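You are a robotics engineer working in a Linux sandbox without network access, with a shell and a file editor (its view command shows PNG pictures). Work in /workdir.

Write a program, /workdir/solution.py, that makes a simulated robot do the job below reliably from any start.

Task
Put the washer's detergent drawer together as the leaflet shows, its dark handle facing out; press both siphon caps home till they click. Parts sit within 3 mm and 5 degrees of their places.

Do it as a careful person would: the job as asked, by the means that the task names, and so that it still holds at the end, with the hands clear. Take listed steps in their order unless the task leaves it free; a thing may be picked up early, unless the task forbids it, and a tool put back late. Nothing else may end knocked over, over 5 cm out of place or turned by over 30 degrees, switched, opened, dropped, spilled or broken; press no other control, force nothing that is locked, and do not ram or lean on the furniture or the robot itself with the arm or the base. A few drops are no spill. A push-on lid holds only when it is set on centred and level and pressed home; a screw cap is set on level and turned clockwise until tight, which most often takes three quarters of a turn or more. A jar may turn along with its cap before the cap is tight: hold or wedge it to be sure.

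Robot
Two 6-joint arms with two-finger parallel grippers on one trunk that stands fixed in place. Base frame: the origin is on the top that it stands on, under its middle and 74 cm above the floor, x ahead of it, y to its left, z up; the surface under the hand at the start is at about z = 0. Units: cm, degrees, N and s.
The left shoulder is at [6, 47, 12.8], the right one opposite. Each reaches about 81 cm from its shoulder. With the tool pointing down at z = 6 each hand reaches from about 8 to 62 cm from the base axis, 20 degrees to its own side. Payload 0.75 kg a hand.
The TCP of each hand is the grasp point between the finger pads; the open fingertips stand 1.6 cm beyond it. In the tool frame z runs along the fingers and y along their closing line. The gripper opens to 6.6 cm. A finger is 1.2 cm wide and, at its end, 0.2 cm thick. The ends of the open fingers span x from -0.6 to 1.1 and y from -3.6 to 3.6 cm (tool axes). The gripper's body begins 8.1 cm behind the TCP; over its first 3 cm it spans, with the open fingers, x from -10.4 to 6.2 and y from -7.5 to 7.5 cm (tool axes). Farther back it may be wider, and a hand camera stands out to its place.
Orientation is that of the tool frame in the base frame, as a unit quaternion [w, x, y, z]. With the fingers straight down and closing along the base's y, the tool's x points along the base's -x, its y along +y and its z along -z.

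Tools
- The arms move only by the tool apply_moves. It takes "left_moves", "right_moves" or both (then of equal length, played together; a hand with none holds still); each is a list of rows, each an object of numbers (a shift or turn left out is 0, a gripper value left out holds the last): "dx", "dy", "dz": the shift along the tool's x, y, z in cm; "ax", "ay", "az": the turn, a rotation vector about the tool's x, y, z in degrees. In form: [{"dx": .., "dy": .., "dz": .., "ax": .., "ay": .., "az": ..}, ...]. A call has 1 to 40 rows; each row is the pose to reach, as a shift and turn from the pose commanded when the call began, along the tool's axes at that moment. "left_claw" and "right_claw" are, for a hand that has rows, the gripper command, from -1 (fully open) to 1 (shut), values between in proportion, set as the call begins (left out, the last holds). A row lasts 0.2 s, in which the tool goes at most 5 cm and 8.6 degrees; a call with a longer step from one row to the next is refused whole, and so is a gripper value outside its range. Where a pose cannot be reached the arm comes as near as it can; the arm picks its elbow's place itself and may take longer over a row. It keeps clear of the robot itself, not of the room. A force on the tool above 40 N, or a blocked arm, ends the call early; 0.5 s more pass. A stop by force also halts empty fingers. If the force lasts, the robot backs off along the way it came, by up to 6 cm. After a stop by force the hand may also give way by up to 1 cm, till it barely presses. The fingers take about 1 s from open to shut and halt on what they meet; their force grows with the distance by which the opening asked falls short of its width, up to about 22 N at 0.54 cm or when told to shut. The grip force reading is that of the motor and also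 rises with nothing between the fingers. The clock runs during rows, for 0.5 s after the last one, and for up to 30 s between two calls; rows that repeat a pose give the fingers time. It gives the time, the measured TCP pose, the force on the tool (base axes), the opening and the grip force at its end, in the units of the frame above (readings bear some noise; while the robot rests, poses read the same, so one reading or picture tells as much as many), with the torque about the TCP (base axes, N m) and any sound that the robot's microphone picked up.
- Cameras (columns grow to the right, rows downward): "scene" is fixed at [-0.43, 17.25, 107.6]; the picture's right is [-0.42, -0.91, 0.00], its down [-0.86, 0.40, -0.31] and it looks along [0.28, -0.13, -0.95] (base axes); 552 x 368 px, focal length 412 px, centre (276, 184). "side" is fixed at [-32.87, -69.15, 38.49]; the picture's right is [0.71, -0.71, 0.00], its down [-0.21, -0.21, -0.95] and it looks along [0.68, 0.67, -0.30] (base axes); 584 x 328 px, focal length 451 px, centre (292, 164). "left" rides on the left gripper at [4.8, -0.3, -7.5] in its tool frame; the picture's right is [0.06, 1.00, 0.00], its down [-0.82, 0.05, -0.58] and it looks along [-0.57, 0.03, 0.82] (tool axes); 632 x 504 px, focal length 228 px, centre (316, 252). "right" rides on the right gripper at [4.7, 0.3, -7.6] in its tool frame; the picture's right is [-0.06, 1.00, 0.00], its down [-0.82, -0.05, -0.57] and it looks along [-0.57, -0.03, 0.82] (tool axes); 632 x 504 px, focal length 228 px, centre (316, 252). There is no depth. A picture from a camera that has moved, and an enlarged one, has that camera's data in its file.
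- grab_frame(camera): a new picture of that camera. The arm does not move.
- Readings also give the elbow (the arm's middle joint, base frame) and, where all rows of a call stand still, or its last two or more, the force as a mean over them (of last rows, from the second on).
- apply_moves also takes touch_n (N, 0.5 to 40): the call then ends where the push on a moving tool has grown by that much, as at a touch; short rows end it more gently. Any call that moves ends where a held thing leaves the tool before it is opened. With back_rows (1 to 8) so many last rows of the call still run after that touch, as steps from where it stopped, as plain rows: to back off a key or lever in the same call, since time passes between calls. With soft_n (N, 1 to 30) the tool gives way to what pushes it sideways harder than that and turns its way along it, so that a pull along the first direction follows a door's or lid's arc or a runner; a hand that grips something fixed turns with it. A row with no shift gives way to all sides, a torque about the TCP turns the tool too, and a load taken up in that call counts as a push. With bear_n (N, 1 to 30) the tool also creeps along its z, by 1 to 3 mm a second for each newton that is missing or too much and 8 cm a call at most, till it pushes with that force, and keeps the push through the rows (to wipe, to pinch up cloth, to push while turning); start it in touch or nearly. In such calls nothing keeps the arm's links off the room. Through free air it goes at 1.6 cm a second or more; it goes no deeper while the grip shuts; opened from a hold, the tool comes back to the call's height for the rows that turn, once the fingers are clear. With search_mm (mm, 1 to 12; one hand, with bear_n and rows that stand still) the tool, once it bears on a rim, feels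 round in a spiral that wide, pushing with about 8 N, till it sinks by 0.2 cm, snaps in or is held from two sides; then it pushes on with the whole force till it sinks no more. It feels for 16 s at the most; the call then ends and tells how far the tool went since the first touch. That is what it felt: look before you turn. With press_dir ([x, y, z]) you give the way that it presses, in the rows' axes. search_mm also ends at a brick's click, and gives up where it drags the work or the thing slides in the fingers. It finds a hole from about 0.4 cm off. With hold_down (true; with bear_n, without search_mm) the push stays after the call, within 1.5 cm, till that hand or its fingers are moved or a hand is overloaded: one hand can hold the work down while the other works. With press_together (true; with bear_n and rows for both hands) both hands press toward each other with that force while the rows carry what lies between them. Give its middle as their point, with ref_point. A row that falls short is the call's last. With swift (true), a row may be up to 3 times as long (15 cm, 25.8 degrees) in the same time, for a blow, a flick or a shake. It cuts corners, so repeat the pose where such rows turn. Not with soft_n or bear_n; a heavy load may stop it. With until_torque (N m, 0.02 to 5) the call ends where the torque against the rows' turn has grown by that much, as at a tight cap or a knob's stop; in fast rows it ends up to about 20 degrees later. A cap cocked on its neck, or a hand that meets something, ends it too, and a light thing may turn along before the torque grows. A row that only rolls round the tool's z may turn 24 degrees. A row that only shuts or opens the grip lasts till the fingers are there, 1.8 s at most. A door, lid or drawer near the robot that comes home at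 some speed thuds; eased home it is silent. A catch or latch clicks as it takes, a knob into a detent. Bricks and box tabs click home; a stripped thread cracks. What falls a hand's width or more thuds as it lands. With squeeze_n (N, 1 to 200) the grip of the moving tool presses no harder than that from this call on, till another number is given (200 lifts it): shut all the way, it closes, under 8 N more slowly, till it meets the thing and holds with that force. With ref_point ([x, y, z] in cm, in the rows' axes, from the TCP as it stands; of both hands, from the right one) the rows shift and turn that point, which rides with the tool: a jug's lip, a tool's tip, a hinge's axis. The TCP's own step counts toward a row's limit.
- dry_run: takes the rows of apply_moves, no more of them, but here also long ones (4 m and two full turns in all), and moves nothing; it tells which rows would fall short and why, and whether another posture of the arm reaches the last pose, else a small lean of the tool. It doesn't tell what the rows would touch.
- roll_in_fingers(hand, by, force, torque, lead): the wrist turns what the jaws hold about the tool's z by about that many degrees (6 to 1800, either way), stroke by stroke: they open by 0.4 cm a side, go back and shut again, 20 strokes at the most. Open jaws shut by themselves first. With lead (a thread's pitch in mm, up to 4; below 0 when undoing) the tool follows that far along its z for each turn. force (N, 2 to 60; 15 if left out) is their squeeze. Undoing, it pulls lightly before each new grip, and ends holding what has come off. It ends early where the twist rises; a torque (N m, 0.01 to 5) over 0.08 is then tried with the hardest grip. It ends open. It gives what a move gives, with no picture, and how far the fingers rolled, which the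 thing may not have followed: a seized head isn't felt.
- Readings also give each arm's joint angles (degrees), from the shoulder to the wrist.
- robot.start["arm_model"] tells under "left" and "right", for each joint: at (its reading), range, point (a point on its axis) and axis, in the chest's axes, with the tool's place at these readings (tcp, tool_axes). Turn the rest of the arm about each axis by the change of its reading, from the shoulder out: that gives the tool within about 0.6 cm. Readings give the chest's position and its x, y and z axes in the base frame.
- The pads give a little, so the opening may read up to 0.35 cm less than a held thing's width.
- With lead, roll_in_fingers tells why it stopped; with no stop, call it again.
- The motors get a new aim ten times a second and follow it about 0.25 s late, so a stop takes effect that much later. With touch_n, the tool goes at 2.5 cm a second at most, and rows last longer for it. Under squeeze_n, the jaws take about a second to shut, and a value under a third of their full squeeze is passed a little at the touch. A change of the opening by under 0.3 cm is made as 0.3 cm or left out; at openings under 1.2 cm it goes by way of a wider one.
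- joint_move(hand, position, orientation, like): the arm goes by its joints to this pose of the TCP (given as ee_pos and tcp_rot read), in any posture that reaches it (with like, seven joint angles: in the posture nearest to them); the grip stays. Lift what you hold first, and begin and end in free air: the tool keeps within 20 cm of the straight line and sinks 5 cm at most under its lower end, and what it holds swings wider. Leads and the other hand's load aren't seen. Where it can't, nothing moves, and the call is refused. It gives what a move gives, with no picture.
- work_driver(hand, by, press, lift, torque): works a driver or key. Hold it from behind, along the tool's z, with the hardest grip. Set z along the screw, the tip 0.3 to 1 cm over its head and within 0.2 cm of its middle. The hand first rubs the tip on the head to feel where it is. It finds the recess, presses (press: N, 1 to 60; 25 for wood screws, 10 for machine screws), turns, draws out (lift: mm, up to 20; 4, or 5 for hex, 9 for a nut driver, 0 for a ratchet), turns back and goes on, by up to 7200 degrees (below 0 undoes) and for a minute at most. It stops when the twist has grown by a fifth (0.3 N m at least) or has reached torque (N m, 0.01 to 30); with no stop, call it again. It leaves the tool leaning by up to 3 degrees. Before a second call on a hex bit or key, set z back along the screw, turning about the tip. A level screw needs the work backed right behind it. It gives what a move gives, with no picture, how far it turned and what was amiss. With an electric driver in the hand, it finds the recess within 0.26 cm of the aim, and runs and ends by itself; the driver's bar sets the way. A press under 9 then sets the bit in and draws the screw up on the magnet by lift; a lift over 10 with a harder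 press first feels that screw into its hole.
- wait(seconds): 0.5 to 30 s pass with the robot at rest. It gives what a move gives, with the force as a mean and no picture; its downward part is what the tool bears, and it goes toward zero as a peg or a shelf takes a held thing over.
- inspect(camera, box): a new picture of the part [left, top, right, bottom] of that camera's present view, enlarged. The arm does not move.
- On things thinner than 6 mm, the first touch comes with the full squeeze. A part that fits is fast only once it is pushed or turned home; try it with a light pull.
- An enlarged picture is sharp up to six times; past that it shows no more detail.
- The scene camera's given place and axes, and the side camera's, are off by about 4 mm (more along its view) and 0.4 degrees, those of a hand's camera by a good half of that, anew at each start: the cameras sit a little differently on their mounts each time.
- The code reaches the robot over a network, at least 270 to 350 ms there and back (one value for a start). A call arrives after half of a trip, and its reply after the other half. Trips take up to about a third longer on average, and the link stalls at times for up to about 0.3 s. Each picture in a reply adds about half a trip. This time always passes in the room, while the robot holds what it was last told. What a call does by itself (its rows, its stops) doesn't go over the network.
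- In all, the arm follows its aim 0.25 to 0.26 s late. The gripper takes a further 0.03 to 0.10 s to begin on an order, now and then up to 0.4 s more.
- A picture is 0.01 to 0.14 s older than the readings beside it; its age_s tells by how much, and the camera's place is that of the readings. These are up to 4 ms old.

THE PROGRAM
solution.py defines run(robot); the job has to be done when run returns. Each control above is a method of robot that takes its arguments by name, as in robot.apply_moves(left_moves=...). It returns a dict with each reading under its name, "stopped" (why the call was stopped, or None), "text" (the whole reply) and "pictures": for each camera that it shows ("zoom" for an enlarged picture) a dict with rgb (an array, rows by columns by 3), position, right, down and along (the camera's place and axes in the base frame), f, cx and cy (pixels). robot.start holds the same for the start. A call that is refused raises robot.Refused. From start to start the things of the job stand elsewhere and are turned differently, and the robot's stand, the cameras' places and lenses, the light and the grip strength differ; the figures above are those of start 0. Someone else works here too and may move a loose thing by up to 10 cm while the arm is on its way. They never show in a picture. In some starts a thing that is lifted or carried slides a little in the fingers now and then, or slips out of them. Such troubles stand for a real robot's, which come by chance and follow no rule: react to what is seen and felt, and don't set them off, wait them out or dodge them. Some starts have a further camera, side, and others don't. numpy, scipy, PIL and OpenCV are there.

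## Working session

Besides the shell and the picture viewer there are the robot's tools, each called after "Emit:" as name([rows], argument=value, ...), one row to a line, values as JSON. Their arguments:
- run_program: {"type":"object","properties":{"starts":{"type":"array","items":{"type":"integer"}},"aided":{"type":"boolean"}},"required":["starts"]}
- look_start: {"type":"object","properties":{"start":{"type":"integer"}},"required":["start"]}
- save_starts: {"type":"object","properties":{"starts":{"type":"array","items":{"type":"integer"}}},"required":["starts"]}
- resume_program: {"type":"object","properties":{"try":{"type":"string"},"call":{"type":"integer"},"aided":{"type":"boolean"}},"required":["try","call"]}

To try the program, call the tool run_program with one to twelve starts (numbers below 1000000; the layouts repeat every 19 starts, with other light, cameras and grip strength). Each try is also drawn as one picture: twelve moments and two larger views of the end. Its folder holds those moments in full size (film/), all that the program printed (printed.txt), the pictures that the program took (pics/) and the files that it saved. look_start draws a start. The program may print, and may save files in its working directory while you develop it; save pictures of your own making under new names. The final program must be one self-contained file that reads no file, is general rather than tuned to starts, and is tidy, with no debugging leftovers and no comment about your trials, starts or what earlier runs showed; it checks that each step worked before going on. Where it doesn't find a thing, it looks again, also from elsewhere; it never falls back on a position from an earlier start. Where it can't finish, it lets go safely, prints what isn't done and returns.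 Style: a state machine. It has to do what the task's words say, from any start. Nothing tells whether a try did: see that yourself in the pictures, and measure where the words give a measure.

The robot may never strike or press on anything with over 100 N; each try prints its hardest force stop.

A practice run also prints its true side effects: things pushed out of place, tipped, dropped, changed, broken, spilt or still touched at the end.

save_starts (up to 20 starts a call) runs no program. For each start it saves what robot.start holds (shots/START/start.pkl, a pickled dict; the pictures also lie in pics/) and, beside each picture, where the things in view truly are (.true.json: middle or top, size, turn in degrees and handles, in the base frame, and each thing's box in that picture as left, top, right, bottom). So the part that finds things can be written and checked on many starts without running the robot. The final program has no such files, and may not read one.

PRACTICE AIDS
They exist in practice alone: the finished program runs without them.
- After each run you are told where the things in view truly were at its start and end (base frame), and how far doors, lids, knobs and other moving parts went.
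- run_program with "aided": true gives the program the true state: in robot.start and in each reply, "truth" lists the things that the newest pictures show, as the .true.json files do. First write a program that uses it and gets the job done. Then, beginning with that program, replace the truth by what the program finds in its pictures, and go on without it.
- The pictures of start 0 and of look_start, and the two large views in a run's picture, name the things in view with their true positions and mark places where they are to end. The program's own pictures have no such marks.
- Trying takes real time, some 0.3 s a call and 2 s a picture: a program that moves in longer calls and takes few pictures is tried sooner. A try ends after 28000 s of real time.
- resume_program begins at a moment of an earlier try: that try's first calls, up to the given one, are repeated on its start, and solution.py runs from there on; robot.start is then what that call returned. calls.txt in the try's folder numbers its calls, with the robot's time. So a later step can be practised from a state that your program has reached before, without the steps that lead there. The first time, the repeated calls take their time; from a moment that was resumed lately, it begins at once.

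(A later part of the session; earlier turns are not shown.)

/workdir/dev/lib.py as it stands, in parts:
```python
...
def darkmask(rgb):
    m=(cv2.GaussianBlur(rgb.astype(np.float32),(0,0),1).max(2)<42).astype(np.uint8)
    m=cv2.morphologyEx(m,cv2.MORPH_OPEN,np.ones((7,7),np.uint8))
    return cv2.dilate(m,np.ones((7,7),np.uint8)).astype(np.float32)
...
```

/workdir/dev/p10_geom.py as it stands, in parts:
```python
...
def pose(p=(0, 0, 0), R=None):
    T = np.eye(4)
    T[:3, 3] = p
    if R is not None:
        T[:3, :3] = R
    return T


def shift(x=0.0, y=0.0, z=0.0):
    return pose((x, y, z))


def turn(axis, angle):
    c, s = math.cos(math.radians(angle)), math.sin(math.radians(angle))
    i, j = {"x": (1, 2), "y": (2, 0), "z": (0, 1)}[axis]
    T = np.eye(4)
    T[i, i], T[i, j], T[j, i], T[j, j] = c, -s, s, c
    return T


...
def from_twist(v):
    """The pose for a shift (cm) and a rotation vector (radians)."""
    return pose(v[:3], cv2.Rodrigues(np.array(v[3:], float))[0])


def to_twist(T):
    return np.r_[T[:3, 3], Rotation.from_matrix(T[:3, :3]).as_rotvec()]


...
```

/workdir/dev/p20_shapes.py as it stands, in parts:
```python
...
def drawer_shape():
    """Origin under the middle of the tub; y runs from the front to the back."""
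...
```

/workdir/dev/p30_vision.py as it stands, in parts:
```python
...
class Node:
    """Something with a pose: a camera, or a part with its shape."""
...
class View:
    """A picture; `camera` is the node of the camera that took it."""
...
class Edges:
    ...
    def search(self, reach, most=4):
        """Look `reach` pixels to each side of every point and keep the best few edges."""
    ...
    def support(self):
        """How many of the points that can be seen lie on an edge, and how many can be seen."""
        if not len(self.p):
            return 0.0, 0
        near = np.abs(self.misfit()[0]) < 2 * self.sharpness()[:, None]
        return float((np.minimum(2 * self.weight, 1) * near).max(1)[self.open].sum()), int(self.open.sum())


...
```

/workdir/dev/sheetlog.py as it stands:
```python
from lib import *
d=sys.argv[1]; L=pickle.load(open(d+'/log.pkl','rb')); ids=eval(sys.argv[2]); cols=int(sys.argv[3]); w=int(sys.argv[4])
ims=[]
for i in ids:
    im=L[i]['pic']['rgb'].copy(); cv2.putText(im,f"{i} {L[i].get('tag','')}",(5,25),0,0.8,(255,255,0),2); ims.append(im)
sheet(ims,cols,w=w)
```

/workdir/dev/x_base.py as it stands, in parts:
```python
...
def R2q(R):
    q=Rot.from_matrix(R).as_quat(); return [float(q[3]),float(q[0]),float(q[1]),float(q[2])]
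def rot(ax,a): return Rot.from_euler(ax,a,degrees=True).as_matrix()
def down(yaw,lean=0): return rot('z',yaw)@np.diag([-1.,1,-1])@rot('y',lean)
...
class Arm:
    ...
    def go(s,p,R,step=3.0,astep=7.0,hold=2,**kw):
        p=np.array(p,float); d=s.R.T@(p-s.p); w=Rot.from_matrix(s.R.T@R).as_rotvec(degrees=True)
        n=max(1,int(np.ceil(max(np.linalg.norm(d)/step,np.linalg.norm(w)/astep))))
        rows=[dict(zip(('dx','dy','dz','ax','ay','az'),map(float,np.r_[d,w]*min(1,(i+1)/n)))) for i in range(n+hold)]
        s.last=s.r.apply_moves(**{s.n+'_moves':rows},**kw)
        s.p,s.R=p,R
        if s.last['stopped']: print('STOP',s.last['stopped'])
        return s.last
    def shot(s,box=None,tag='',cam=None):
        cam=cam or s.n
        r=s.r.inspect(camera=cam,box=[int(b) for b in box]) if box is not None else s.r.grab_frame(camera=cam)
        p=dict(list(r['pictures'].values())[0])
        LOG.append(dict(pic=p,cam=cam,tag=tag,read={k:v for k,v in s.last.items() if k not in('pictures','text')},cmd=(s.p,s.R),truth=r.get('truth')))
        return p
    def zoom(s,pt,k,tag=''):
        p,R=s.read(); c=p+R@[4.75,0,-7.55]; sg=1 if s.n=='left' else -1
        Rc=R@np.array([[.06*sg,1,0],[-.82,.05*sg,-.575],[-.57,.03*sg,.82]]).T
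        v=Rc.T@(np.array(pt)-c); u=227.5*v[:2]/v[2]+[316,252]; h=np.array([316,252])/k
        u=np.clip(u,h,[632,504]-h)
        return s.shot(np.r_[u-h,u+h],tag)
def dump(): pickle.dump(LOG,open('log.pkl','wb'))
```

View /workdir/tmp/a.png

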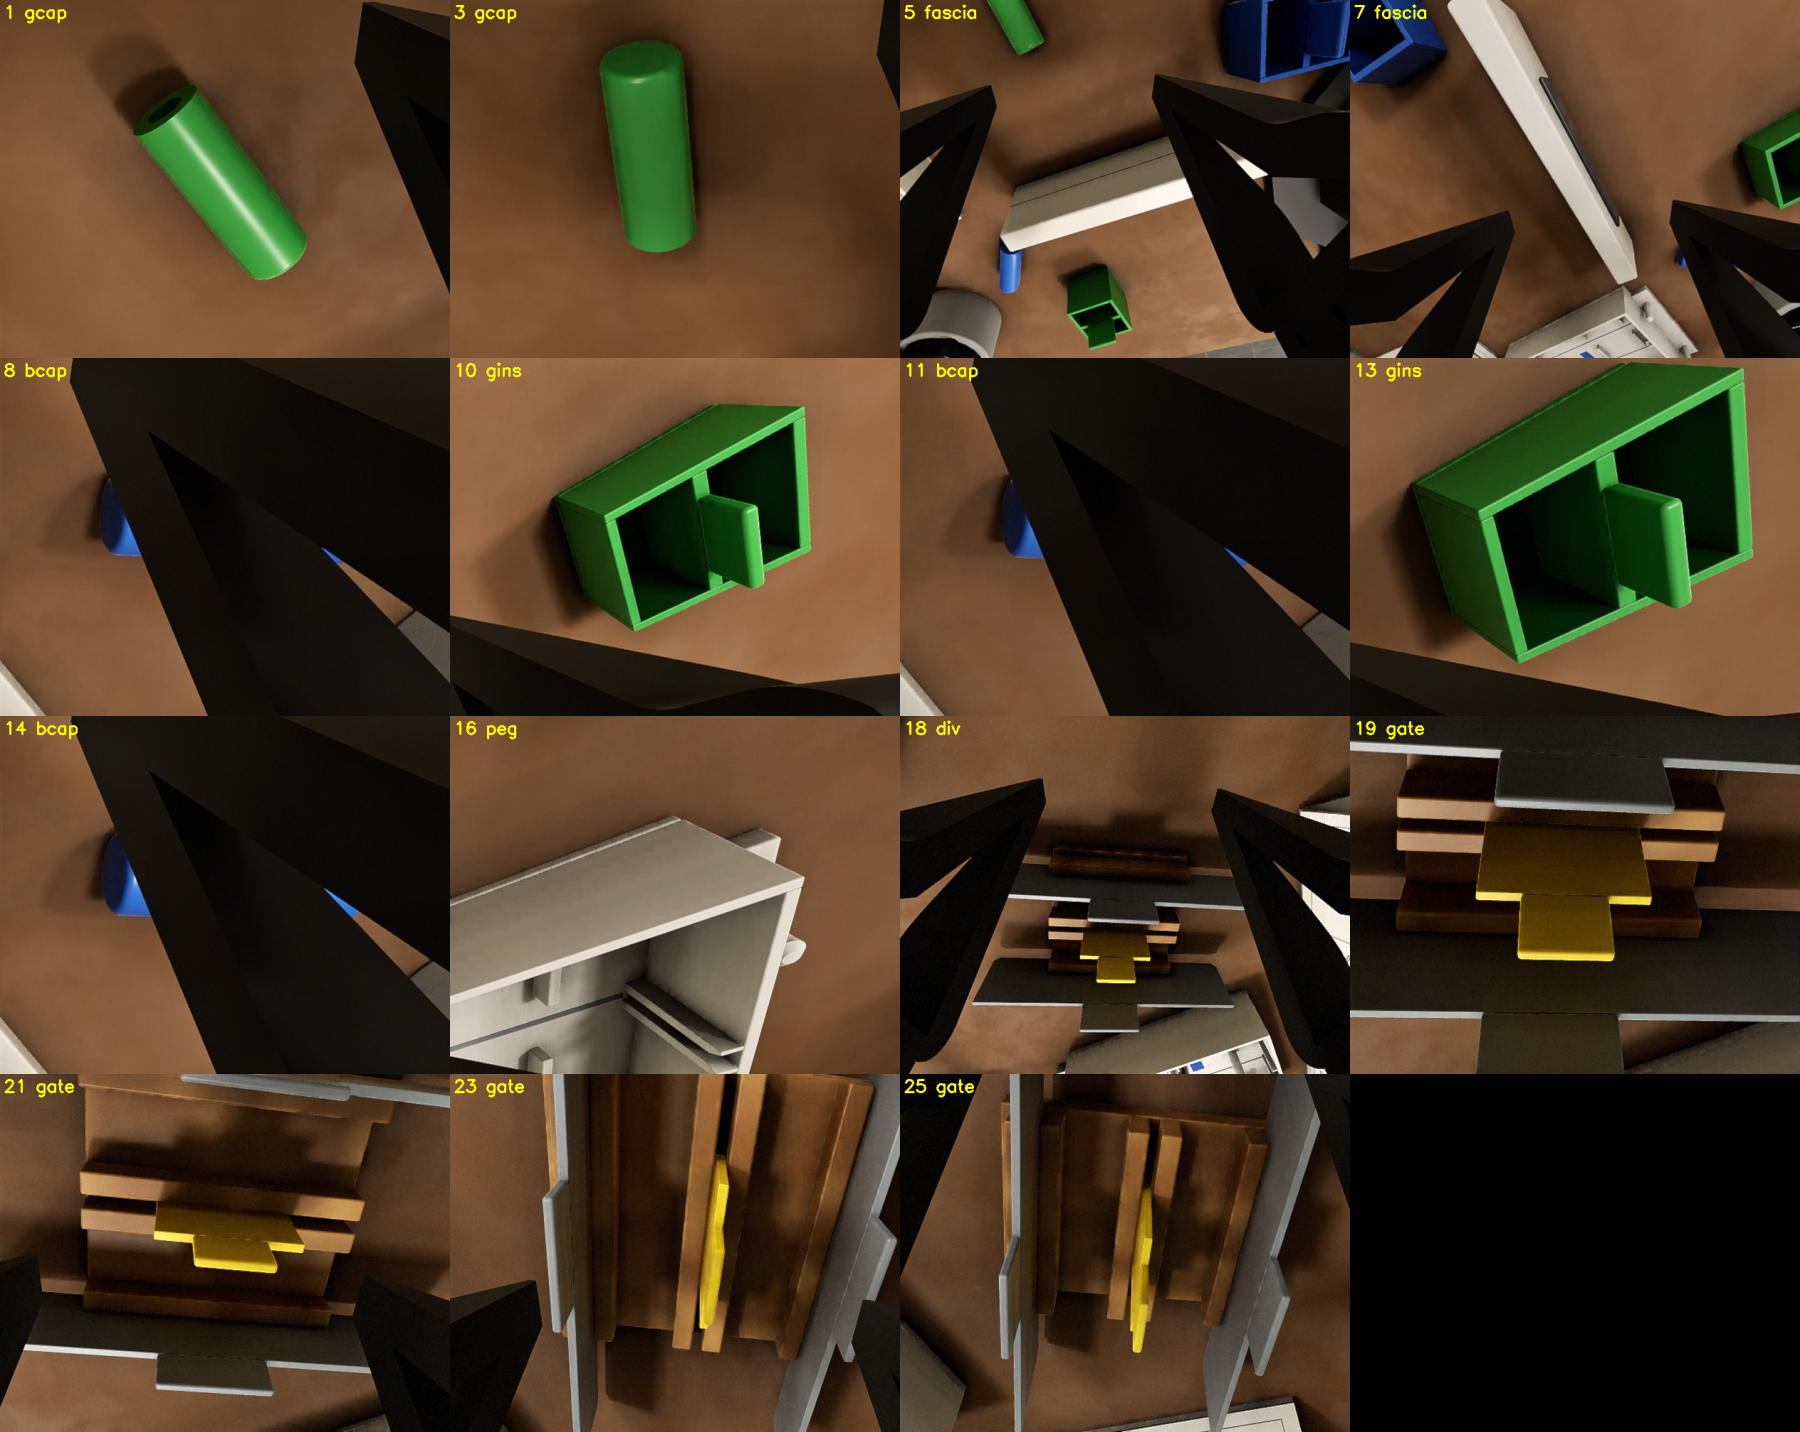

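```bash
cd /workdir; python3 - <<'E'
import sys; sys.path.insert(0,'dev')
from lib import *
L=pickle.load(open('runs/006_start1/log.pkl','rb'))
for i,e in enumerate(L):
    if e['tag']=='':
        r=e['read'];c=e['cam']; print(i,e['cmd'][0],r[c+'_ee_pos'],r[c+'_joint angles'],r['stopped'],{k:v for k,v in r.items() if not any(s in k for s in('_','chest','stopped'))})
E
```

```text
0 [ 33. -22.   9.] [32.89, -22.42, 8.94] [48.0, 5.9, 0.0, 110.8, -11.5, 62.5, -96.6] None {"right joints allow a turn about the tool's z of": [270.0, -70.0]}
2 [ 20. -22.  12.] [20.16, -22.07, 11.45] [60.9, -8.3, 0.0, 121.7, -0.8, 67.8, 60.9] None {"right joints allow a turn about the tool's z of": [110.0, -230.0]}
4 [ 22. -24.  11.] [22.08, -24.07, 10.55] [62.4, -9.7, 0.0, 125.8, -11.6, 64.4, -92.5] None {"right joints allow a turn about the tool's z of": [260.0, -80.0]}
6 [  6. -24.  12.] [11.75, -24.02, 13.9] [76.7, -19.5, 0.0, 127.4, -0.8, 73.5, 13.5] None {'right hand out of reach, approached as far as the arm can': "row 5 (row 5: the arm would meet the robot's body; short by 1.2 cm and 7.0 degrees)", "right joints allow a turn about the tool's z of": [160.0, -180.0]}
9 [  0. -22.  12.] [11.65, -24.08, 13.92] [76.9, -19.7, 0.0, 127.5, -0.9, 73.4, 13.7] None {'right hand out of reach, approached as far as the arm can': "row 1 (row 1: the arm would meet the robot's body; short by 0.7 cm and 7.0 degrees)", "right joints allow a turn about the tool's z of": [160.0, -180.0]}
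12 [  0. -28.   9.] [11.54, -24.36, 13.75] [76.9, -20.1, 0.0, 128.1, -0.8, 73.4, 13.7] None {'right hand out of reach, approached as far as the arm can': "row 1 (row 1: the arm would meet the robot's body; short by 1.8 cm and 3.0 degrees)", "right joints allow a turn about the tool's z of": [160.0, -180.0]}
15 [ 22. -12.  11.] [37.79, -20.5, 18.54] [38.2, 5.3, 0.0, 92.1, 3.5, 74.3, -35.0] None {"right joints allow a turn about the tool's z of": [210.0, -140.0]}
17 [26. 34. 10.] [26.17, 34.04, 9.94] [44.5, -12.6, 0.0, 130.8, -15.2, 69.1, -58.6] None {"left joints allow a turn about the tool's z of": [110.0, -230.0]}
20 [22. 24. 12.] [21.95, 24.55, 11.83] [55.5, -11.1, 0.0, 123.8, -1.3, 67.8, -54.4] None {"left joints allow a turn about the tool's z of": [120.0, -230.0]}
22 [22. 23. 12.] [21.98, 23.33, 11.9] [56.6, -9.5, 0.0, 122.1, -0.9, 67.7, 36.7] None {"left joints allow a turn about the tool's z of": [210.0, -130.0]}
24 [13. 26. 10.] [13.29, 26.03, 9.68] [65.4, -14.7, 0.0, 132.5, 6.5, 69.9, 42.5] None {"left joints allow a turn about the tool's z of": [210.0, -130.0]}
```

```bash
cd /workdir; cat dev/x_base.py > solution.py; cat >> solution.py <<'E'
def run(robot):
    a=Arm(robot,'right')
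    a.go([28,-22,20],down(45))
    def dry(poses):
        rows=[]
        for p,R in poses:
            d=a.R.T@(np.array(p,float)-a.p); w=Rot.from_matrix(a.R.T@R).as_rotvec(degrees=True)
            rows.append(dict(zip(('dx','dy','dz','ax','ay','az'),map(float,np.r_[d,w]))))
        return robot.dry_run(right_moves=rows)['text']
    t=time.time()
    for yaw in (-60,-30,0,30,60,90,120,150,180,210):
        print(yaw,'line y=-24',dry([([28,-22,12],down(yaw))]+[([x,-24,12],down(yaw)) for x in range(20,-6,-2)])[:420])
    print(time.time()-t)
    for yaw in (0,45,90,135,180):
        print(yaw,'to pole',dry([([28,-22,12],down(yaw))]+[([x,-x,6],down(yaw)) for x in range(20,2,-1)])[:420])
E
```

```text
(no output)
```

Emit:
run_program(starts=[1])

```text
start 1: the program ran to its end; ended at 8 s after 16 calls; force stops 0; side effects: none; picture: runs/007_start1/film.png
truly, at the start (base frame, cm): detergent drawer body middle [23.5, -0.2, 2.2], turned -81.0 degrees; divider wall middle [24.3, 27.0, 3.7], turned -110.0 degrees; divider wall middle [21.2, 18.5, 3.7], turned -110.0 degrees; liquid gate middle [22.7, 22.8, 3.7], turned -110.0 degrees; softener insert middle [20.2, -37.7, 2.9], turned -6.0 degrees; bleach insert middle [-1.2, -17.5, 2.9], turned 96.0 degrees; drawer fascia middle [13.5, -24.5, 3.0], turned -90.0 degrees; blue siphon cap middle [6.6, -10.5, 1.1], turned -29.0 degrees; green siphon cap middle [28.0, -21.5, 1.1], turned -174.0 degrees; slotted holder middle [22.7, 22.8, 1.1], turned -110.0 degrees; leaflet middle [48.6, 7.3, 13.3], turned -88.0 degrees
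truly, at the end (base frame, cm): detergent drawer body middle [23.5, -0.2, 2.2], turned -81.0 degrees; divider wall middle [24.3, 27.0, 3.7], turned -110.0 degrees; divider wall middle [21.2, 18.5, 3.7], turned -110.0 degrees; liquid gate middle [22.7, 22.8, 3.7], turned -110.0 degrees; softener insert middle [20.2, -37.7, 2.9], turned -6.0 degrees; bleach insert middle [-1.2, -17.5, 2.9], turned 96.0 degrees; drawer fascia middle [13.5, -24.5, 3.0], turned -90.0 degrees; blue siphon cap middle [6.6, -10.5, 1.1], turned -29.0 degrees; green siphon cap middle [28.0, -21.5, 1.1], turned -174.0 degrees; slotted holder middle [22.7, 22.8, 1.1], turned -110.0 degrees; leaflet middle [48.6, 7.3, 13.3], turned -88.0 degrees
 right hand would fall short: row 7, 8, 9, 10, 11, 12, 13, 14 (row 7: the arm would meet the robot's body; short by 1.5 cm and 0.0 degrees; no clear posture reaches the last pose from here)
60 line y=-24 right hand would fall short: row 7, 8, 9, 10, 11, 12, 13, 14 (row 7: the arm would meet the robot's body; short by 1.5 cm and 0.0 degrees; no clear posture reaches the last pose from here)
90 line y=-24 right hand would fall short: row 7, 8, 9, 10, 11, 12, 13, 14 (row 7: the arm would meet the robot's body; short by 1.5 cm and 0.0 degrees; no clear posture reaches the last pose from here)
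120 line y=-24 right hand would fall short: row 7, 8, 9, 10, 11, 12, 13, 14 (row 7: the arm would meet the robot's body; short by 1.5 cm and 0.0 degrees; no clear posture reaches the last pose from here)
150 line y=-24 right hand would fall short: row 7, 8, 9, 10, 11, 12, 13, 14 (row 7: the arm would meet the robot's body; short by 1.5 cm and 0.0 degrees; no clear posture reaches the last pose from here)
180 line y=-24 right hand would fall short: row 7, 8, 9, 10, 11, 12, 13, 14 (row 7: the arm would meet the robot's body; short by 1.5 cm and 0.0 degrees; no clear posture reaches the last pose from here)
210 line y=-24 right hand would fall short: row 7, 8, 9, 10, 11, 12, 13, 14 (row 7: the arm would meet the robot's body; short by 1.5 cm and 0.0 degrees; no clear posture reaches the last pose from here)
7.89430046081543
0 to pole right hand would fall short: row 9, 10, 11, 12, 13, 14, 15, 16, 17, 18, 19 (row 9: the arm would meet the robot's body; short by 1.1 cm and 0.0 degrees; no clear posture reaches the last pose from here)
45 to pole right hand would fall short: row 9, 10, 11, 12, 13, 14, 15, 16, 17, 18, 19 (row 9: the arm would meet the robot's body; short by 1.1 cm and 0.0 degrees; no clear posture reaches the last pose from here)
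90 to pole right hand would fall short: row 9, 10, 11, 12, 13, 14, 15, 16, 17, 18, 19 (row 9: the arm would meet the robot's body; short by 1.1 cm and 0.0 degrees; no clear posture reaches the last pose from here)
135 to pole right hand would fall short: row 9, 10, 11, 12, 13, 14, 15, 16, 17, 18, 19 (row 9: the arm would meet the robot's body; short by 1.2 cm and 0.0 degrees; no clear posture reaches the last pose from here)
180 to pole right hand would fall short: row 9, 10, 11, 12, 13, 14, 15, 16, 17, 18, 19 (row 9: the arm would meet the robot's body; short by 1.2 cm and 0.0 degrees; no clear posture reaches the last pose from here)
```

```bash
cd /workdir; d=$(ls -d runs/* | tail -1); head -12 $d/printed.txt
```

```text
-60 line y=-24 right hand would fall short: row 7, 8, 9, 10, 11, 12, 13, 14 (row 7: the arm would meet the robot's body; short by 1.5 cm and 0.0 degrees; no clear posture reaches the last pose from here)
-30 line y=-24 right hand would fall short: row 7, 8, 9, 10, 11, 12, 13, 14 (row 7: the arm would meet the robot's body; short by 1.5 cm and 0.0 degrees; no clear posture reaches the last pose from here)
0 line y=-24 right hand would fall short: row 7, 8, 9, 10, 11, 12, 13, 14 (row 7: the arm would meet the robot's body; short by 1.5 cm and 0.0 degrees; no clear posture reaches the last pose from here)
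30 line y=-24 right hand would fall short: row 7, 8, 9, 10, 11, 12, 13, 14 (row 7: the arm would meet the robot's body; short by 1.5 cm and 0.0 degrees; no clear posture reaches the last pose from here)
60 line y=-24 right hand would fall short: row 7, 8, 9, 10, 11, 12, 13, 14 (row 7: the arm would meet the robot's body; short by 1.5 cm and 0.0 degrees; no clear posture reaches the last pose from here)
90 line y=-24 right hand would fall short: row 7, 8, 9, 10, 11, 12, 13, 14 (row 7: the arm would meet the robot's body; short by 1.5 cm and 0.0 degrees; no clear posture reaches the last pose from here)
120 line y=-24 right hand would fall short: row 7, 8, 9, 10, 11, 12, 13, 14 (row 7: the arm would meet the robot's body; short by 1.5 cm and 0.0 degrees; no clear posture reaches the last pose from here)
150 line y=-24 right hand would fall short: row 7, 8, 9, 10, 11, 12, 13, 14 (row 7: the arm would meet the robot's body; short by 1.5 cm and 0.0 degrees; no clear posture reaches the last pose from here)
180 line y=-24 right hand would fall short: row 7, 8, 9, 10, 11, 12, 13, 14 (row 7: the arm would meet the robot's body; short by 1.5 cm and 0.0 degrees; no clear posture reaches the last pose from here)
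210 line y=-24 right hand would fall short: row 7, 8, 9, 10, 11, 12, 13, 14 (row 7: the arm would meet the robot's body; short by 1.5 cm and 0.0 degrees; no clear posture reaches the last pose from here)
7.89430046081543
0 to pole right hand would fall short: row 9, 10, 11, 12, 13, 14, 15, 16, 17, 18, 19 (row 9: the arm would meet the robot's body; short by 1.1 cm and 0.0 degrees; no clear posture reaches the last pose from here)
```

```bash
cd /workdir; cat dev/x_base.py > solution.py; cat >> solution.py <<'E'
import re
def run(robot):
    a=Arm(robot,'right')
    a.go([28,-22,20],down(45))
    def dry(poses):
        rows=[]
        for p,R in poses:
            d=a.R.T@(np.array(p,float)-a.p); w=Rot.from_matrix(a.R.T@R).as_rotvec(degrees=True)
            rows.append(dict(zip(('dx','dy','dz','ax','ay','az'),map(float,np.r_[d,w]))))
        t=robot.dry_run(right_moves=rows)['text']
        m=re.search(r'row ([\d, ]+) \(row (\d+): (.*)\)',t)
        if not m: return t
        return str(np.round(poses[int(m[2])-1][0],1).tolist())+' n='+str(len(m[1].split(',')))+'/'+str(len(poses)-int(m[2])+1)+' '+m[3].replace("the arm would meet the robot's body",'BODY').replace('no clear posture reaches the last pose from here','nopost')
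    for z in (3,20,35):
      for r in (16,22,30,40,50):
        P=[([6+r*np.cos(np.radians(t)),-47+r*np.sin(np.radians(t)),z],down(t)) for t in range(50,126,2)]
        print('z',z,'r',r,dry(P))
    for lean in (-40,-20,20,40):
      for y in (-24,-10):
        print('lean',lean,'y',y,dry([([x,y,6],down(0,lean)) for x in range(30,-8,-1)]))
E
```

```text
(no output)
```

Emit:
run_program(starts=[1])

```text
start 1: the program ran to its end; ended at 10 s after 24 calls; force stops 0; side effects: none; picture: runs/008_start1/film.png
truly, at the start (base frame, cm): detergent drawer body middle [23.5, -0.2, 2.2], turned -81.0 degrees; divider wall middle [24.3, 27.0, 3.7], turned -110.0 degrees; divider wall middle [21.2, 18.5, 3.7], turned -110.0 degrees; liquid gate middle [22.7, 22.8, 3.7], turned -110.0 degrees; softener insert middle [20.2, -37.7, 2.9], turned -6.0 degrees; bleach insert middle [-1.2, -17.5, 2.9], turned 96.0 degrees; drawer fascia middle [13.5, -24.5, 3.0], turned -90.0 degrees; blue siphon cap middle [6.6, -10.5, 1.1], turned -29.0 degrees; green siphon cap middle [28.0, -21.5, 1.1], turned -174.0 degrees; slotted holder middle [22.7, 22.8, 1.1], turned -110.0 degrees; leaflet middle [48.6, 7.3, 13.3], turned -88.0 degrees
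truly, at the end (base frame, cm): detergent drawer body middle [23.5, -0.2, 2.2], turned -81.0 degrees; divider wall middle [24.3, 27.0, 3.7], turned -110.0 degrees; divider wall middle [21.2, 18.5, 3.7], turned -110.0 degrees; liquid gate middle [22.7, 22.8, 3.7], turned -110.0 degrees; softener insert middle [20.2, -37.7, 2.9], turned -6.0 degrees; bleach insert middle [-1.2, -17.5, 2.9], turned 96.0 degrees; drawer fascia middle [13.5, -24.5, 3.0], turned -90.0 degrees; blue siphon cap middle [6.6, -10.5, 1.1], turned -29.0 degrees; green siphon cap middle [28.0, -21.5, 1.1], turned -174.0 degrees; slotted holder middle [22.7, 22.8, 1.1], turned -110.0 degrees; leaflet middle [48.6, 7.3, 13.3], turned -88.0 degrees
z 3 r 16 [9.3, -31.3, 3.0] n=24/24 BODY; short by 0.4 cm and 1.0 degrees; nopost
z 3 r 22 [10.6, -25.5, 3.0] n=24/24 BODY; short by 0.5 cm and 1.0 degrees; nopost
z 3 r 30 [12.2, -17.7, 3.0] n=24/24 BODY; short by 0.7 cm and 1.0 degrees; nopost
z 3 r 40 [14.3, -7.9, 3.0] n=24/24 BODY; short by 0.8 cm and 1.0 degrees; nopost
z 3 r 50 [16.4, 1.9, 3.0] n=24/24 BODY; short by 1.1 cm and 1.0 degrees; nopost
z 20 r 16 [9.3, -31.3, 20.0] n=24/24 BODY; short by 0.5 cm and 2.0 degrees; nopost
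z 20 r 22 [10.6, -25.5, 20.0] n=24/24 BODY; short by 0.7 cm and 2.0 degrees; nopost
z 20 r 30 [12.2, -17.7, 20.0] n=24/24 BODY; short by 0.9 cm and 2.0 degrees; nopost
z 20 r 40 [14.3, -7.9, 20.0] n=24/24 BODY; short by 1.0 cm and 2.0 degrees; nopost
z 20 r 50 [16.4, 1.9, 20.0] n=24/24 BODY; short by 1.2 cm and 1.0 degrees; nopost
z 35 r 16 [9.3, -31.3, 35.0] n=24/24 BODY; short by 0.7 cm and 2.0 degrees; nopost
z 35 r 22 [10.6, -25.5, 35.0] n=24/24 BODY; short by 0.9 cm and 2.0 degrees; nopost
z 35 r 30 [12.2, -17.7, 35.0] n=24/24 BODY; short by 1.1 cm and 2.0 degrees; nopost
z 35 r 40 [14.3, -7.9, 35.0] n=24/24 BODY; short by 1.2 cm and 2.0 degrees; nopost
z 35 r 50 [38.1, -8.7, 35.0] n=38/38 joint 5 at its end (1 is at the shoulder); short by 5.0 cm and 1.0 degrees; nopost
lean -40 y -24 [23, -24, 6] n=31/31 BODY; short by 1.2 cm and 0.0 degrees; nopost
lean -40 y -10 [27, -10, 6] n=35/35 BODY; short by 0.5 cm and 0.0 degrees; nopost
lean -20 y -24 [17, -24, 6] n=25/25 BODY; short by 1.3 cm and 0.0 degrees; nopost
lean -20 y -10 [21, -10, 6] n=29/29 BODY; short by 0.6 cm and 0.0 degrees; nopost
lean 20 y -24 [4, -24, 6] n=12/12 BODY; short by 0.6 cm and 0.0 degrees; nopost
lean 20 y -10 [7, -10, 6] n=15/15 BODY; short by 0.9 cm and 0.0 degrees; nopost
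lean 40 y -24 [-2, -24, 6] n=6/6 BODY; short by 0.6 cm and 0.0 degrees; nopost; it does with the tool turned by [0.0, 30.0, 0.0] degrees about the base axes
lean 40 y -10 [1, -10, 6] n=9/9 BODY; short by 0.9 cm and 0.0 degrees; nopost
```

```bash
cd /workdir; d=$(ls -d runs/* | tail -1); head -12 $d/printed.txt
```

```text
z 3 r 16 [9.3, -31.3, 3.0] n=24/24 BODY; short by 0.4 cm and 1.0 degrees; nopost
z 3 r 22 [10.6, -25.5, 3.0] n=24/24 BODY; short by 0.5 cm and 1.0 degrees; nopost
z 3 r 30 [12.2, -17.7, 3.0] n=24/24 BODY; short by 0.7 cm and 1.0 degrees; nopost
z 3 r 40 [14.3, -7.9, 3.0] n=24/24 BODY; short by 0.8 cm and 1.0 degrees; nopost
z 3 r 50 [16.4, 1.9, 3.0] n=24/24 BODY; short by 1.1 cm and 1.0 degrees; nopost
z 20 r 16 [9.3, -31.3, 20.0] n=24/24 BODY; short by 0.5 cm and 2.0 degrees; nopost
z 20 r 22 [10.6, -25.5, 20.0] n=24/24 BODY; short by 0.7 cm and 2.0 degrees; nopost
z 20 r 30 [12.2, -17.7, 20.0] n=24/24 BODY; short by 0.9 cm and 2.0 degrees; nopost
z 20 r 40 [14.3, -7.9, 20.0] n=24/24 BODY; short by 1.0 cm and 2.0 degrees; nopost
z 20 r 50 [16.4, 1.9, 20.0] n=24/24 BODY; short by 1.2 cm and 1.0 degrees; nopost
z 35 r 16 [9.3, -31.3, 35.0] n=24/24 BODY; short by 0.7 cm and 2.0 degrees; nopost
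z 35 r 22 [10.6, -25.5, 35.0] n=24/24 BODY; short by 0.9 cm and 2.0 degrees; nopost
```

```bash
cd /workdir; cat dev/x_base.py > solution.py; cat >> solution.py <<'E'
import re
def run(robot):
    for name,sg in (('right',1),('left',-1)):
        a=Arm(robot,name)
        a.go([30,-35*sg,30],down(20*sg))
        def dry(poses):
            rows=[]
            for p,R in poses:
                d=a.R.T@(np.array(p,float)-a.p); w=Rot.from_matrix(a.R.T@R).as_rotvec(degrees=True)
                rows.append(dict(zip(('dx','dy','dz','ax','ay','az'),map(float,np.r_[d,w]))))
            t=robot.dry_run(**{name+'_moves':rows})['text']
            m=re.search(r'row ([\d, ]+) \(row (\d+): (.*)\)',t)
            if not m: return t
            return m[2]+' '+str(np.round(poses[int(m[2])-1][0],1).tolist())+' n='+str(len(m[1].split(',')))+'/'+str(len(poses)-int(m[2])+1)+' '+m[3].replace("the arm would meet the robot's body",'BODY').replace('no clear posture reaches the last pose from here','nopost')
        P=lambda t,r=30,z=25:([6+r*np.cos(np.radians(t)),sg*(-47+r*np.sin(np.radians(t))),z],down(t*sg))
        print(name,'pos',dry([P(t) for t in range(60,99,1)]))
        print(name,'neg',dry([P(t) for t in range(0,-150,-4)]))
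        for t in (80,85,90,95,100,105,110):
            p,R=P(t,26,22)
            try:
                r=robot.joint_move(hand=name,position=list(map(float,p)),orientation=R2q(R)); print(t,r['stopped'],r[name+'_joint angles'])
            except robot.Refused as e: print(t,'refused',str(e)[:150])
E
```

```text
(no output)
```

Emit:
run_program(starts=[7])

```text
start 7: the program ran to its end; ended at 10 s after 20 calls; force stops 0; side effects: none; picture: runs/009_start7/film.png
truly, at the start (base frame, cm): detergent drawer body middle [27.5, -2.3, 2.2], turned -103.0 degrees; divider wall middle [29.0, 23.5, 3.7], turned -107.0 degrees; divider wall middle [26.3, 14.9, 3.7], turned -107.0 degrees; liquid gate middle [27.6, 19.2, 3.7], turned -107.0 degrees; softener insert middle [2.8, -11.3, 2.9], turned -64.0 degrees; bleach insert middle [54.5, -28.1, 2.9], turned 136.0 degrees; drawer fascia middle [28.1, -31.1, 3.0], turned -87.0 degrees; blue siphon cap middle [35.2, -18.9, 1.1], turned -103.0 degrees; green siphon cap middle [42.4, -25.8, 1.1], turned -82.0 degrees; slotted holder middle [27.6, 19.2, 1.1], turned -107.0 degrees
truly, at the end (base frame, cm): detergent drawer body middle [27.5, -2.3, 2.2], turned -103.0 degrees; divider wall middle [29.0, 23.5, 3.7], turned -107.0 degrees; divider wall middle [26.3, 14.9, 3.7], turned -107.0 degrees; liquid gate middle [27.6, 19.2, 3.7], turned -107.0 degrees; softener insert middle [2.8, -11.3, 2.9], turned -64.0 degrees; bleach insert middle [54.5, -28.1, 2.9], turned 136.0 degrees; drawer fascia middle [28.1, -31.1, 3.0], turned -87.0 degrees; blue siphon cap middle [35.2, -18.9, 1.1], turned -103.0 degrees; green siphon cap middle [42.4, -25.8, 1.1], turned -82.0 degrees; slotted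 holder middle [27.6, 19.2, 1.1], turned -107.0 degrees
right pos 18 [12.7, -17.8, 25.0] n=22/22 BODY; short by 0.4 cm and 1.0 degrees; nopost
right neg 18 [17.2, -74.8, 25.0] n=21/21 BODY; short by 1.5 cm and 3.0 degrees; nopost
80 refused it found no way there; nothing moved
85 refused it found no way there; nothing moved
90 refused it found no way there; nothing moved
95 refused it found no way there; nothing moved
100 refused it found no way there; nothing moved
105 refused it found no way there; nothing moved
110 refused it found no way there; nothing moved
left pos 18 [12.7, 17.8, 25.0] n=22/22 BODY; short by 0.5 cm and 1.0 degrees; nopost
left neg 18 [17.2, 74.8, 25.0] n=21/21 BODY; short by 1.6 cm and 3.0 degrees; nopost
80 refused it found no way there; nothing moved
85 refused it found no way there; nothing moved
90 refused it found no way there; nothing moved
95 refused it found no way there; nothing moved
100 refused it found no way there; nothing moved
105 refused it found no way there; nothing moved
110 refused it found no way there; nothing moved
```

```bash
cd /workdir
cat > dev/p15_kin.py <<'E'
# ----------------------------------------------------------------------------
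# Kinematics of an arm
# ----------------------------------------------------------------------------

SHOULDER = np.array([6.0, 47.0, 12.8])
UPPER_ARM, FOREARM, HAND = np.array([6.0, 0.0, 30.0]), 30.0, 20.0
SIDE = {"left": -1, "right": 1}
# The waist stops short of its range: beyond this the arm meets the robot's body.
JOINT_LOW = np.array([-55.0, -70.0, 20.0, -120.0, 12.0, -168.0])
JOINT_HIGH = np.array([75.0, 66.0, 160.0, 120.0, 122.0, 168.0])


def shoulder(side):
    return SHOULDER * (1, -SIDE[side], 1)


def chain(side, q):
    """The poses of the shoulder, the elbow, the wrist and the tool."""
    s = SIDE[side]
    base = pose(shoulder(side)) @ turn("z", s * q[0]) @ turn("y", q[1])
    elbow = base @ pose(UPPER_ARM) @ turn("y", q[2])
    wrist = elbow @ shift(z=FOREARM) @ turn("z", s * q[3]) @ turn("y", q[4])
    return base, elbow, wrist, wrist @ turn("z", s * q[5]) @ shift(z=HAND)


def joints_for(side, T):
    """The joint angles, elbow up, for a tool pose; None if it is too far off."""
    s, upper = SIDE[side], math.hypot(UPPER_ARM[0], UPPER_ARM[2])
    x, y, z = T[:3, 3] - HAND * T[:3, 2] - shoulder(side)
    reach = math.sqrt(x * x + y * y + z * z)
    if not 5 < reach < upper + FOREARM:
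        return None
    waist, slope = math.degrees(math.atan2(y, x)), math.degrees(math.acos(z / reach))
    first = slope - math.degrees(math.acos((reach ** 2 + upper ** 2 - FOREARM ** 2) / (2 * reach * upper)))
    second = slope + math.degrees(math.acos((reach ** 2 + FOREARM ** 2 - upper ** 2) / (2 * reach * FOREARM)))
    lift = first - math.degrees(math.atan2(UPPER_ARM[0], UPPER_ARM[2]))
    R = (turn("z", waist) @ turn("y", second))[:3, :3].T @ T[:3, :3]
    roll, pitch, spin = math.atan2(R[1, 2], R[0, 2]), math.acos(min(1, max(-1, R[2, 2]))), math.atan2(R[2, 1], -R[2, 0])
    return np.array([s * waist, lift, second - lift, s * math.degrees(roll), math.degrees(pitch), s * math.degrees(spin)])


E
cat dev/x_base.py > solution.py; cat >> solution.py <<'E'
def run(robot):
    rng=np.random.default_rng(1)
    A={n:Arm(robot,n) for n in('right','left')}
    c=np.array([24.5,0,2.])
    for n,sg in (('right',1),('left',-1)):
        a=A[n]
        a.go([28,-25*sg,24],down(50*sg))
        for (x,y,z,yaw,ly,lx) in [(22,-22,24,85,10,0),(30,-24,14,110,20,0),(16,-22,14,60,15,10),(22,-10,24,90,0,-10),(24,-4,13,90,30,0),(25,-3,14,90,-20,0),(24,0,14,20,0,0),(22,0,13,0,-25,0),(25,0,13,160,0,0),(24,-2,13,170,25,0),(24,-2,14,130,0,15),(23,0,12,90,15,0),(36,-28,20,130,15,0),(20,-30,30,80,10,0)]:
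            a.go([x,y*sg,z],down(yaw*sg,ly)@rot('x',lx*sg),hold=5); a.shot(tag='cal')
        if n=='right':
            a.go([24,-10,18],down(90,10))
            a.go([24,-3,13],down(90,10),hold=5); a.shot(tag='fine')
            for d in [(0,0,0),(0,0,-1),(0,0,-1),(.1,0,0),(.1,0,0),(-.1,0,0),(-.1,0,0),(-.1,0,0),(0,.1,0),(0,.1,0),(0,-.1,0),(0,-.1,0),(0,-.1,0),(0,0,.2),(0,0,.2),(0,0,.2),(0,0,.4),(0,0,-.4),(0,0,-.4),(0,0,-1)]:
                a.go(a.p+d,a.R,hold=2,step=1); a.shot(tag='fine')
            a.go([22,-22,24],down(85,10))
        a.go([30,-38*sg,26],down(20*sg))
    a,l=A['right'],A['left']
    a.go([25,-12,22],down(0),hold=5)
    l.go([25,22,24],down(-90,45),hold=5); l.shot(tag='hand'); l.zoom([25,-12,30],3,'hand'); a.shot(tag='self')
    a.go([25,-12,22],down(90),hold=5); l.zoom([25,-12,30],3,'hand')
    a.go([25,-12,22],down(90),hold=8,right_claw=1); l.zoom([25,-12,30],3,'hand'); a.shot(tag='self')
    a.go([25,-12,22],down(90),hold=8,right_claw=0); a.shot(tag='self')
    dump()
E
```

```text
(no output)
```

Emit:
run_program(starts=[1,20,39])

```text
start 1: the program ran to its end; ended at 184 s after 116 calls; force stops 0; side effects: none; picture: runs/010_start1/film.png
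truly, at the start (base frame, cm): detergent drawer body middle [23.5, -0.2, 2.2], turned -81.0 degrees; divider wall middle [24.3, 27.0, 3.7], turned -110.0 degrees; divider wall middle [21.2, 18.5, 3.7], turned -110.0 degrees; liquid gate middle [22.7, 22.8, 3.7], turned -110.0 degrees; softener insert middle [20.2, -37.7, 2.9], turned -6.0 degrees; bleach insert middle [-1.2, -17.5, 2.9], turned 96.0 degrees; drawer fascia middle [13.5, -24.5, 3.0], turned -90.0 degrees; blue siphon cap middle [6.6, -10.5, 1.1], turned -29.0 degrees; green siphon cap middle [28.0, -21.5, 1.1], turned -174.0 degrees; slotted holder middle [22.7, 22.8, 1.1], turned -110.0 degrees; leaflet middle [48.6, 7.3, 13.3], turned -88.0 degrees
truly, at the end (base frame, cm): detergent drawer body middle [23.5, -0.2, 2.2], turned -81.0 degrees; divider wall middle [24.3, 27.0, 3.7], turned -110.0 degrees; divider wall middle [21.2, 18.5, 3.7], turned -110.0 degrees; liquid gate middle [22.7, 22.8, 3.7], turned -110.0 degrees; softener insert middle [20.2, -37.7, 2.9], turned -6.0 degrees; bleach insert middle [-1.2, -17.5, 2.9], turned 96.0 degrees; drawer fascia middle [13.5, -24.5, 3.0], turned -90.0 degrees; blue siphon cap middle [6.6, -10.5, 1.1], turned -29.0 degrees; green siphon cap middle [28.0, -21.5, 1.1], turned -174.0 degrees; slotted holder middle [22.7, 22.8, 1.1], turned -110.0 degrees; leaflet middle [48.6, 7.3, 13.3], turned -88.0 degrees

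start 20: the program ran to its end; ended at 193 s after 116 calls; force stops 0; side effects: none; picture: runs/010_start20/film.png
truly, at the start (base frame, cm): detergent drawer body middle [23.5, -0.2, 2.2], turned -81.0 degrees; divider wall middle [24.3, 27.0, 3.7], turned -110.0 degrees; divider wall middle [21.2, 18.5, 3.7], turned -110.0 degrees; liquid gate middle [22.7, 22.8, 3.7], turned -110.0 degrees; softener insert middle [20.2, -37.7, 2.9], turned -6.0 degrees; bleach insert middle [-1.2, -17.5, 2.9], turned 96.0 degrees; drawer fascia middle [13.5, -24.5, 3.0], turned -90.0 degrees; blue siphon cap middle [6.6, -10.5, 1.1], turned -29.0 degrees; green siphon cap middle [28.0, -21.5, 1.1], turned -174.0 degrees; slotted holder middle [22.7, 22.8, 1.1], turned -110.0 degrees; leaflet middle [48.6, 7.3, 13.3], turned -88.0 degrees
truly, at the end (base frame, cm): detergent drawer body middle [23.5, -0.2, 2.2], turned -81.0 degrees; divider wall middle [24.3, 27.0, 3.7], turned -110.0 degrees; divider wall middle [21.2, 18.5, 3.7], turned -110.0 degrees; liquid gate middle [22.7, 22.8, 3.7], turned -110.0 degrees; softener insert middle [20.2, -37.7, 2.9], turned -6.0 degrees; bleach insert middle [-1.2, -17.5, 2.9], turned 96.0 degrees; drawer fascia middle [13.5, -24.5, 3.0], turned -90.0 degrees; blue siphon cap middle [6.6, -10.5, 1.1], turned -29.0 degrees; green siphon cap middle [28.0, -21.5, 1.1], turned -174.0 degrees; slotted holder middle [22.7, 22.8, 1.1], turned -110.0 degrees; leaflet middle [48.6, 7.3, 13.3], turned -88.0 degrees

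start 39: the program ran to its end; ended at 179 s after 116 calls; force stops 0; side effects: none; picture: runs/010_start39/film.png
truly, at the start (base frame, cm): detergent drawer body middle [23.5, -0.2, 2.2], turned -81.0 degrees; divider wall middle [24.3, 27.0, 3.7], turned -110.0 degrees; divider wall middle [21.2, 18.5, 3.7], turned -110.0 degrees; liquid gate middle [22.7, 22.8, 3.7], turned -110.0 degrees; softener insert middle [20.2, -37.7, 2.9], turned -6.0 degrees; bleach insert middle [-1.2, -17.5, 2.9], turned 96.0 degrees; drawer fascia middle [13.5, -24.5, 3.0], turned -90.0 degrees; blue siphon cap middle [6.6, -10.5, 1.1], turned -29.0 degrees; green siphon cap middle [28.0, -21.5, 1.1], turned -174.0 degrees; leaflet middle [48.6, 7.3, 13.3], turned -88.0 degrees; slotted holder middle [22.7, 22.8, 1.1], turned -110.0 degrees
truly, at the end (base frame, cm): detergent drawer body middle [23.5, -0.2, 2.2], turned -81.0 degrees; divider wall middle [24.3, 27.0, 3.7], turned -110.0 degrees; divider wall middle [21.2, 18.5, 3.7], turned -110.0 degrees; liquid gate middle [22.7, 22.8, 3.7], turned -110.0 degrees; softener insert middle [20.2, -37.7, 2.9], turned -6.0 degrees; bleach insert middle [-1.2, -17.5, 2.9], turned 96.0 degrees; drawer fascia middle [13.5, -24.5, 3.0], turned -90.0 degrees; blue siphon cap middle [6.6, -10.5, 1.1], turned -29.0 degrees; green siphon cap middle [28.0, -21.5, 1.1], turned -174.0 degrees; slotted holder middle [22.7, 22.8, 1.1], turned -110.0 degrees; leaflet middle [48.6, 7.3, 13.3], turned -88.0 degrees
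STOP stopped in row 4 (left hand): the arm was blocked (hand on the other arm); the commanded pose is now the measured one
STOP stopped in row 7 (right hand): the arm was blocked (hand on the other arm); the commanded pose is now the measured one
```

```bash
cd /workdir; ls runs | tail -3; ls -la --time-style=full-iso runs/*/log.pkl | tail -3; ls -la --time-style=full-iso solution.py
```

```text
010_start1
010_start20
010_start39
-rw-r--r-- 1 agent agent 53601877 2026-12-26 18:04:40.375533992 +0000 runs/010_start1/log.pkl
-rw-r--r-- 1 agent agent 53601877 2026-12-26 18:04:45.155534193 +0000 runs/010_start20/log.pkl
-rw-r--r-- 1 agent agent 53603185 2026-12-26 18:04:37.687533878 +0000 runs/010_start39/log.pkl
-rw-r--r-- 1 agent agent 3439 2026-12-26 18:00:30.664594666 +0000 solution.py
```

```bash
cd /workdir; python3 dev/sheetlog.py runs/010_start20 "[i for i,e in enumerate(L) if e['tag'] in ('hand','self')]" 4 460
cat > dev/t4.py <<'E'
from lib import *
from scipy.optimize import least_squares
D=Node(shift(23.5,-0.2)@turn('z',-81)@shift(0,1.05),drawer_shape())
out={}
for st in (1,20,39):
    L=pickle.load(open(f'runs/010_start{st}/log.pkl','rb')); res=[]
    for e in L:
        if e['tag'] not in('cal','fine'): continue
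        v=View(e['pic'],blind=darkmask(e['pic']['rgb']))
        best=None
        for k in range(12):
            v.camera.T=v.told@from_twist(np.r_[0,0,0,np.radians(np.random.randn(3)*3)*(k>0)])
            ed,cov=fit([(v,D)],[Tie(v.camera,1,4,T=v.told)],reach=24); s,n=ed[0].support()
            if best is None or s/n>best[0]: best=(s/n,v.camera.T.copy(),cov,n)
            if s/n>.85: break
        r=e['read'];c=e['cam']; q=np.delete(r[c+'_joint angles'],2)
        w=r[c+'_tcp_rot']; T=pose(r[c+'_ee_pos'],Rotation.from_quat(w[1:]+w[:1]).as_matrix())
        res.append(dict(side=c,tag=e['tag'],q=q,T=T,told=v.told,true=best[1],cov=best[2],sup=best[0],cmd=pose(*e['cmd']),F=r[c+'_ft_force']))
    out[st]=res
    print(st,np.round([x['sup'] for x in res],2))
pickle.dump(out,open('tmp/cal.pkl','wb'))
for x in out[1][:4]: print(gap(chain(x['side'],x['q'])[3],x['T']),joints_for(x['side'],x['T'])-x['q'],to_twist(inv(x['T'])@x['told']))
for x in out[1][-2:]: print(gap(chain(x['side'],x['q'])[3],x['T']),joints_for(x['side'],x['T'])-x['q'],to_twist(inv(x['T'])@x['told']))
E
python3 dev/t4.py
```

```text
1 [0.94 0.96 0.92 0.96 0.97 0.99 0.96 0.98 0.95 1.   0.98 0.97 0.91 0.9  0.99 0.99 0.99 0.98 0.98 0.98 0.99 0.99 0.98 0.99 0.99 0.99 0.99 0.98 0.99 0.99 0.98 0.99 0.99
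 0.99 0.99 0.93 0.95 0.92 0.93 0.96 1.   0.95 0.95 0.97 0.97 1.   1.   0.89 0.9 ]
20 [0.88 0.94 0.9  0.92 0.96 0.99 0.96 0.93 0.93 1.   0.98 0.98 0.85 0.78 0.98 0.98 0.99 0.99 0.99 0.99 0.99 0.99 0.99 0.99 0.99 0.99 0.99 0.99 0.99 0.99 0.99 0.99 0.99
 0.99 0.99 0.92 0.93 0.9  0.91 0.95 0.99 0.95 0.93 0.92 0.97 0.96 0.97 0.92 0.84]
39 [0.91 0.95 0.92 0.97 0.96 0.98 0.97 0.97 0.94 0.93 0.95 0.95 0.82 0.81 0.96 0.96 0.95 0.96 0.96 0.94 0.96 0.96 0.96 0.95 0.95 0.96 0.95 0.95 0.95 0.96 0.96 0.95 0.95
 0.96 0.96 0.92 0.94 0.88 0.91 0.95 0.96 0.97 0.98 0.7  0.96 0.95 0.97 0.9  0.86]
(0.06124172859901907, 0.10632271671191029) [-0.04 -0.11  0.03 -0.04 -0.02 -0.02] [ 4.65  0.36 -7.61 -0.47 -0.5   1.58]
(0.07790945086646438, 0.10431220660851022) [ 0.01 -0.16  0.11  0.09 -0.   -0.02] [ 4.63  0.36 -7.63 -0.47 -0.5   1.58]
(0.04492592747072218, 0.0803464419021339) [ 0.02 -0.03  0.02  0.07  0.05  0.03] [ 4.71  0.36 -7.6  -0.47 -0.5   1.58]
(0.09512307183247375, 0.1868292750329149) [ 0.05 -0.16  0.04 -0.01 -0.07  0.09] [ 4.65  0.37 -7.59 -0.47 -0.5   1.58]
(0.07598519534651904, 0.06204877557769567) [-0.02 -0.14  0.17  0.03 -0.02  0.04] [ 4.69 -0.16 -7.57 -0.49 -0.46  1.46]
(0.03319723343874339, 0.1309142738507975) [ 0.02 -0.05  0.1  -0.   -0.03  0.15] [ 4.6  -0.22 -7.62 -0.49 -0.46  1.46]
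```

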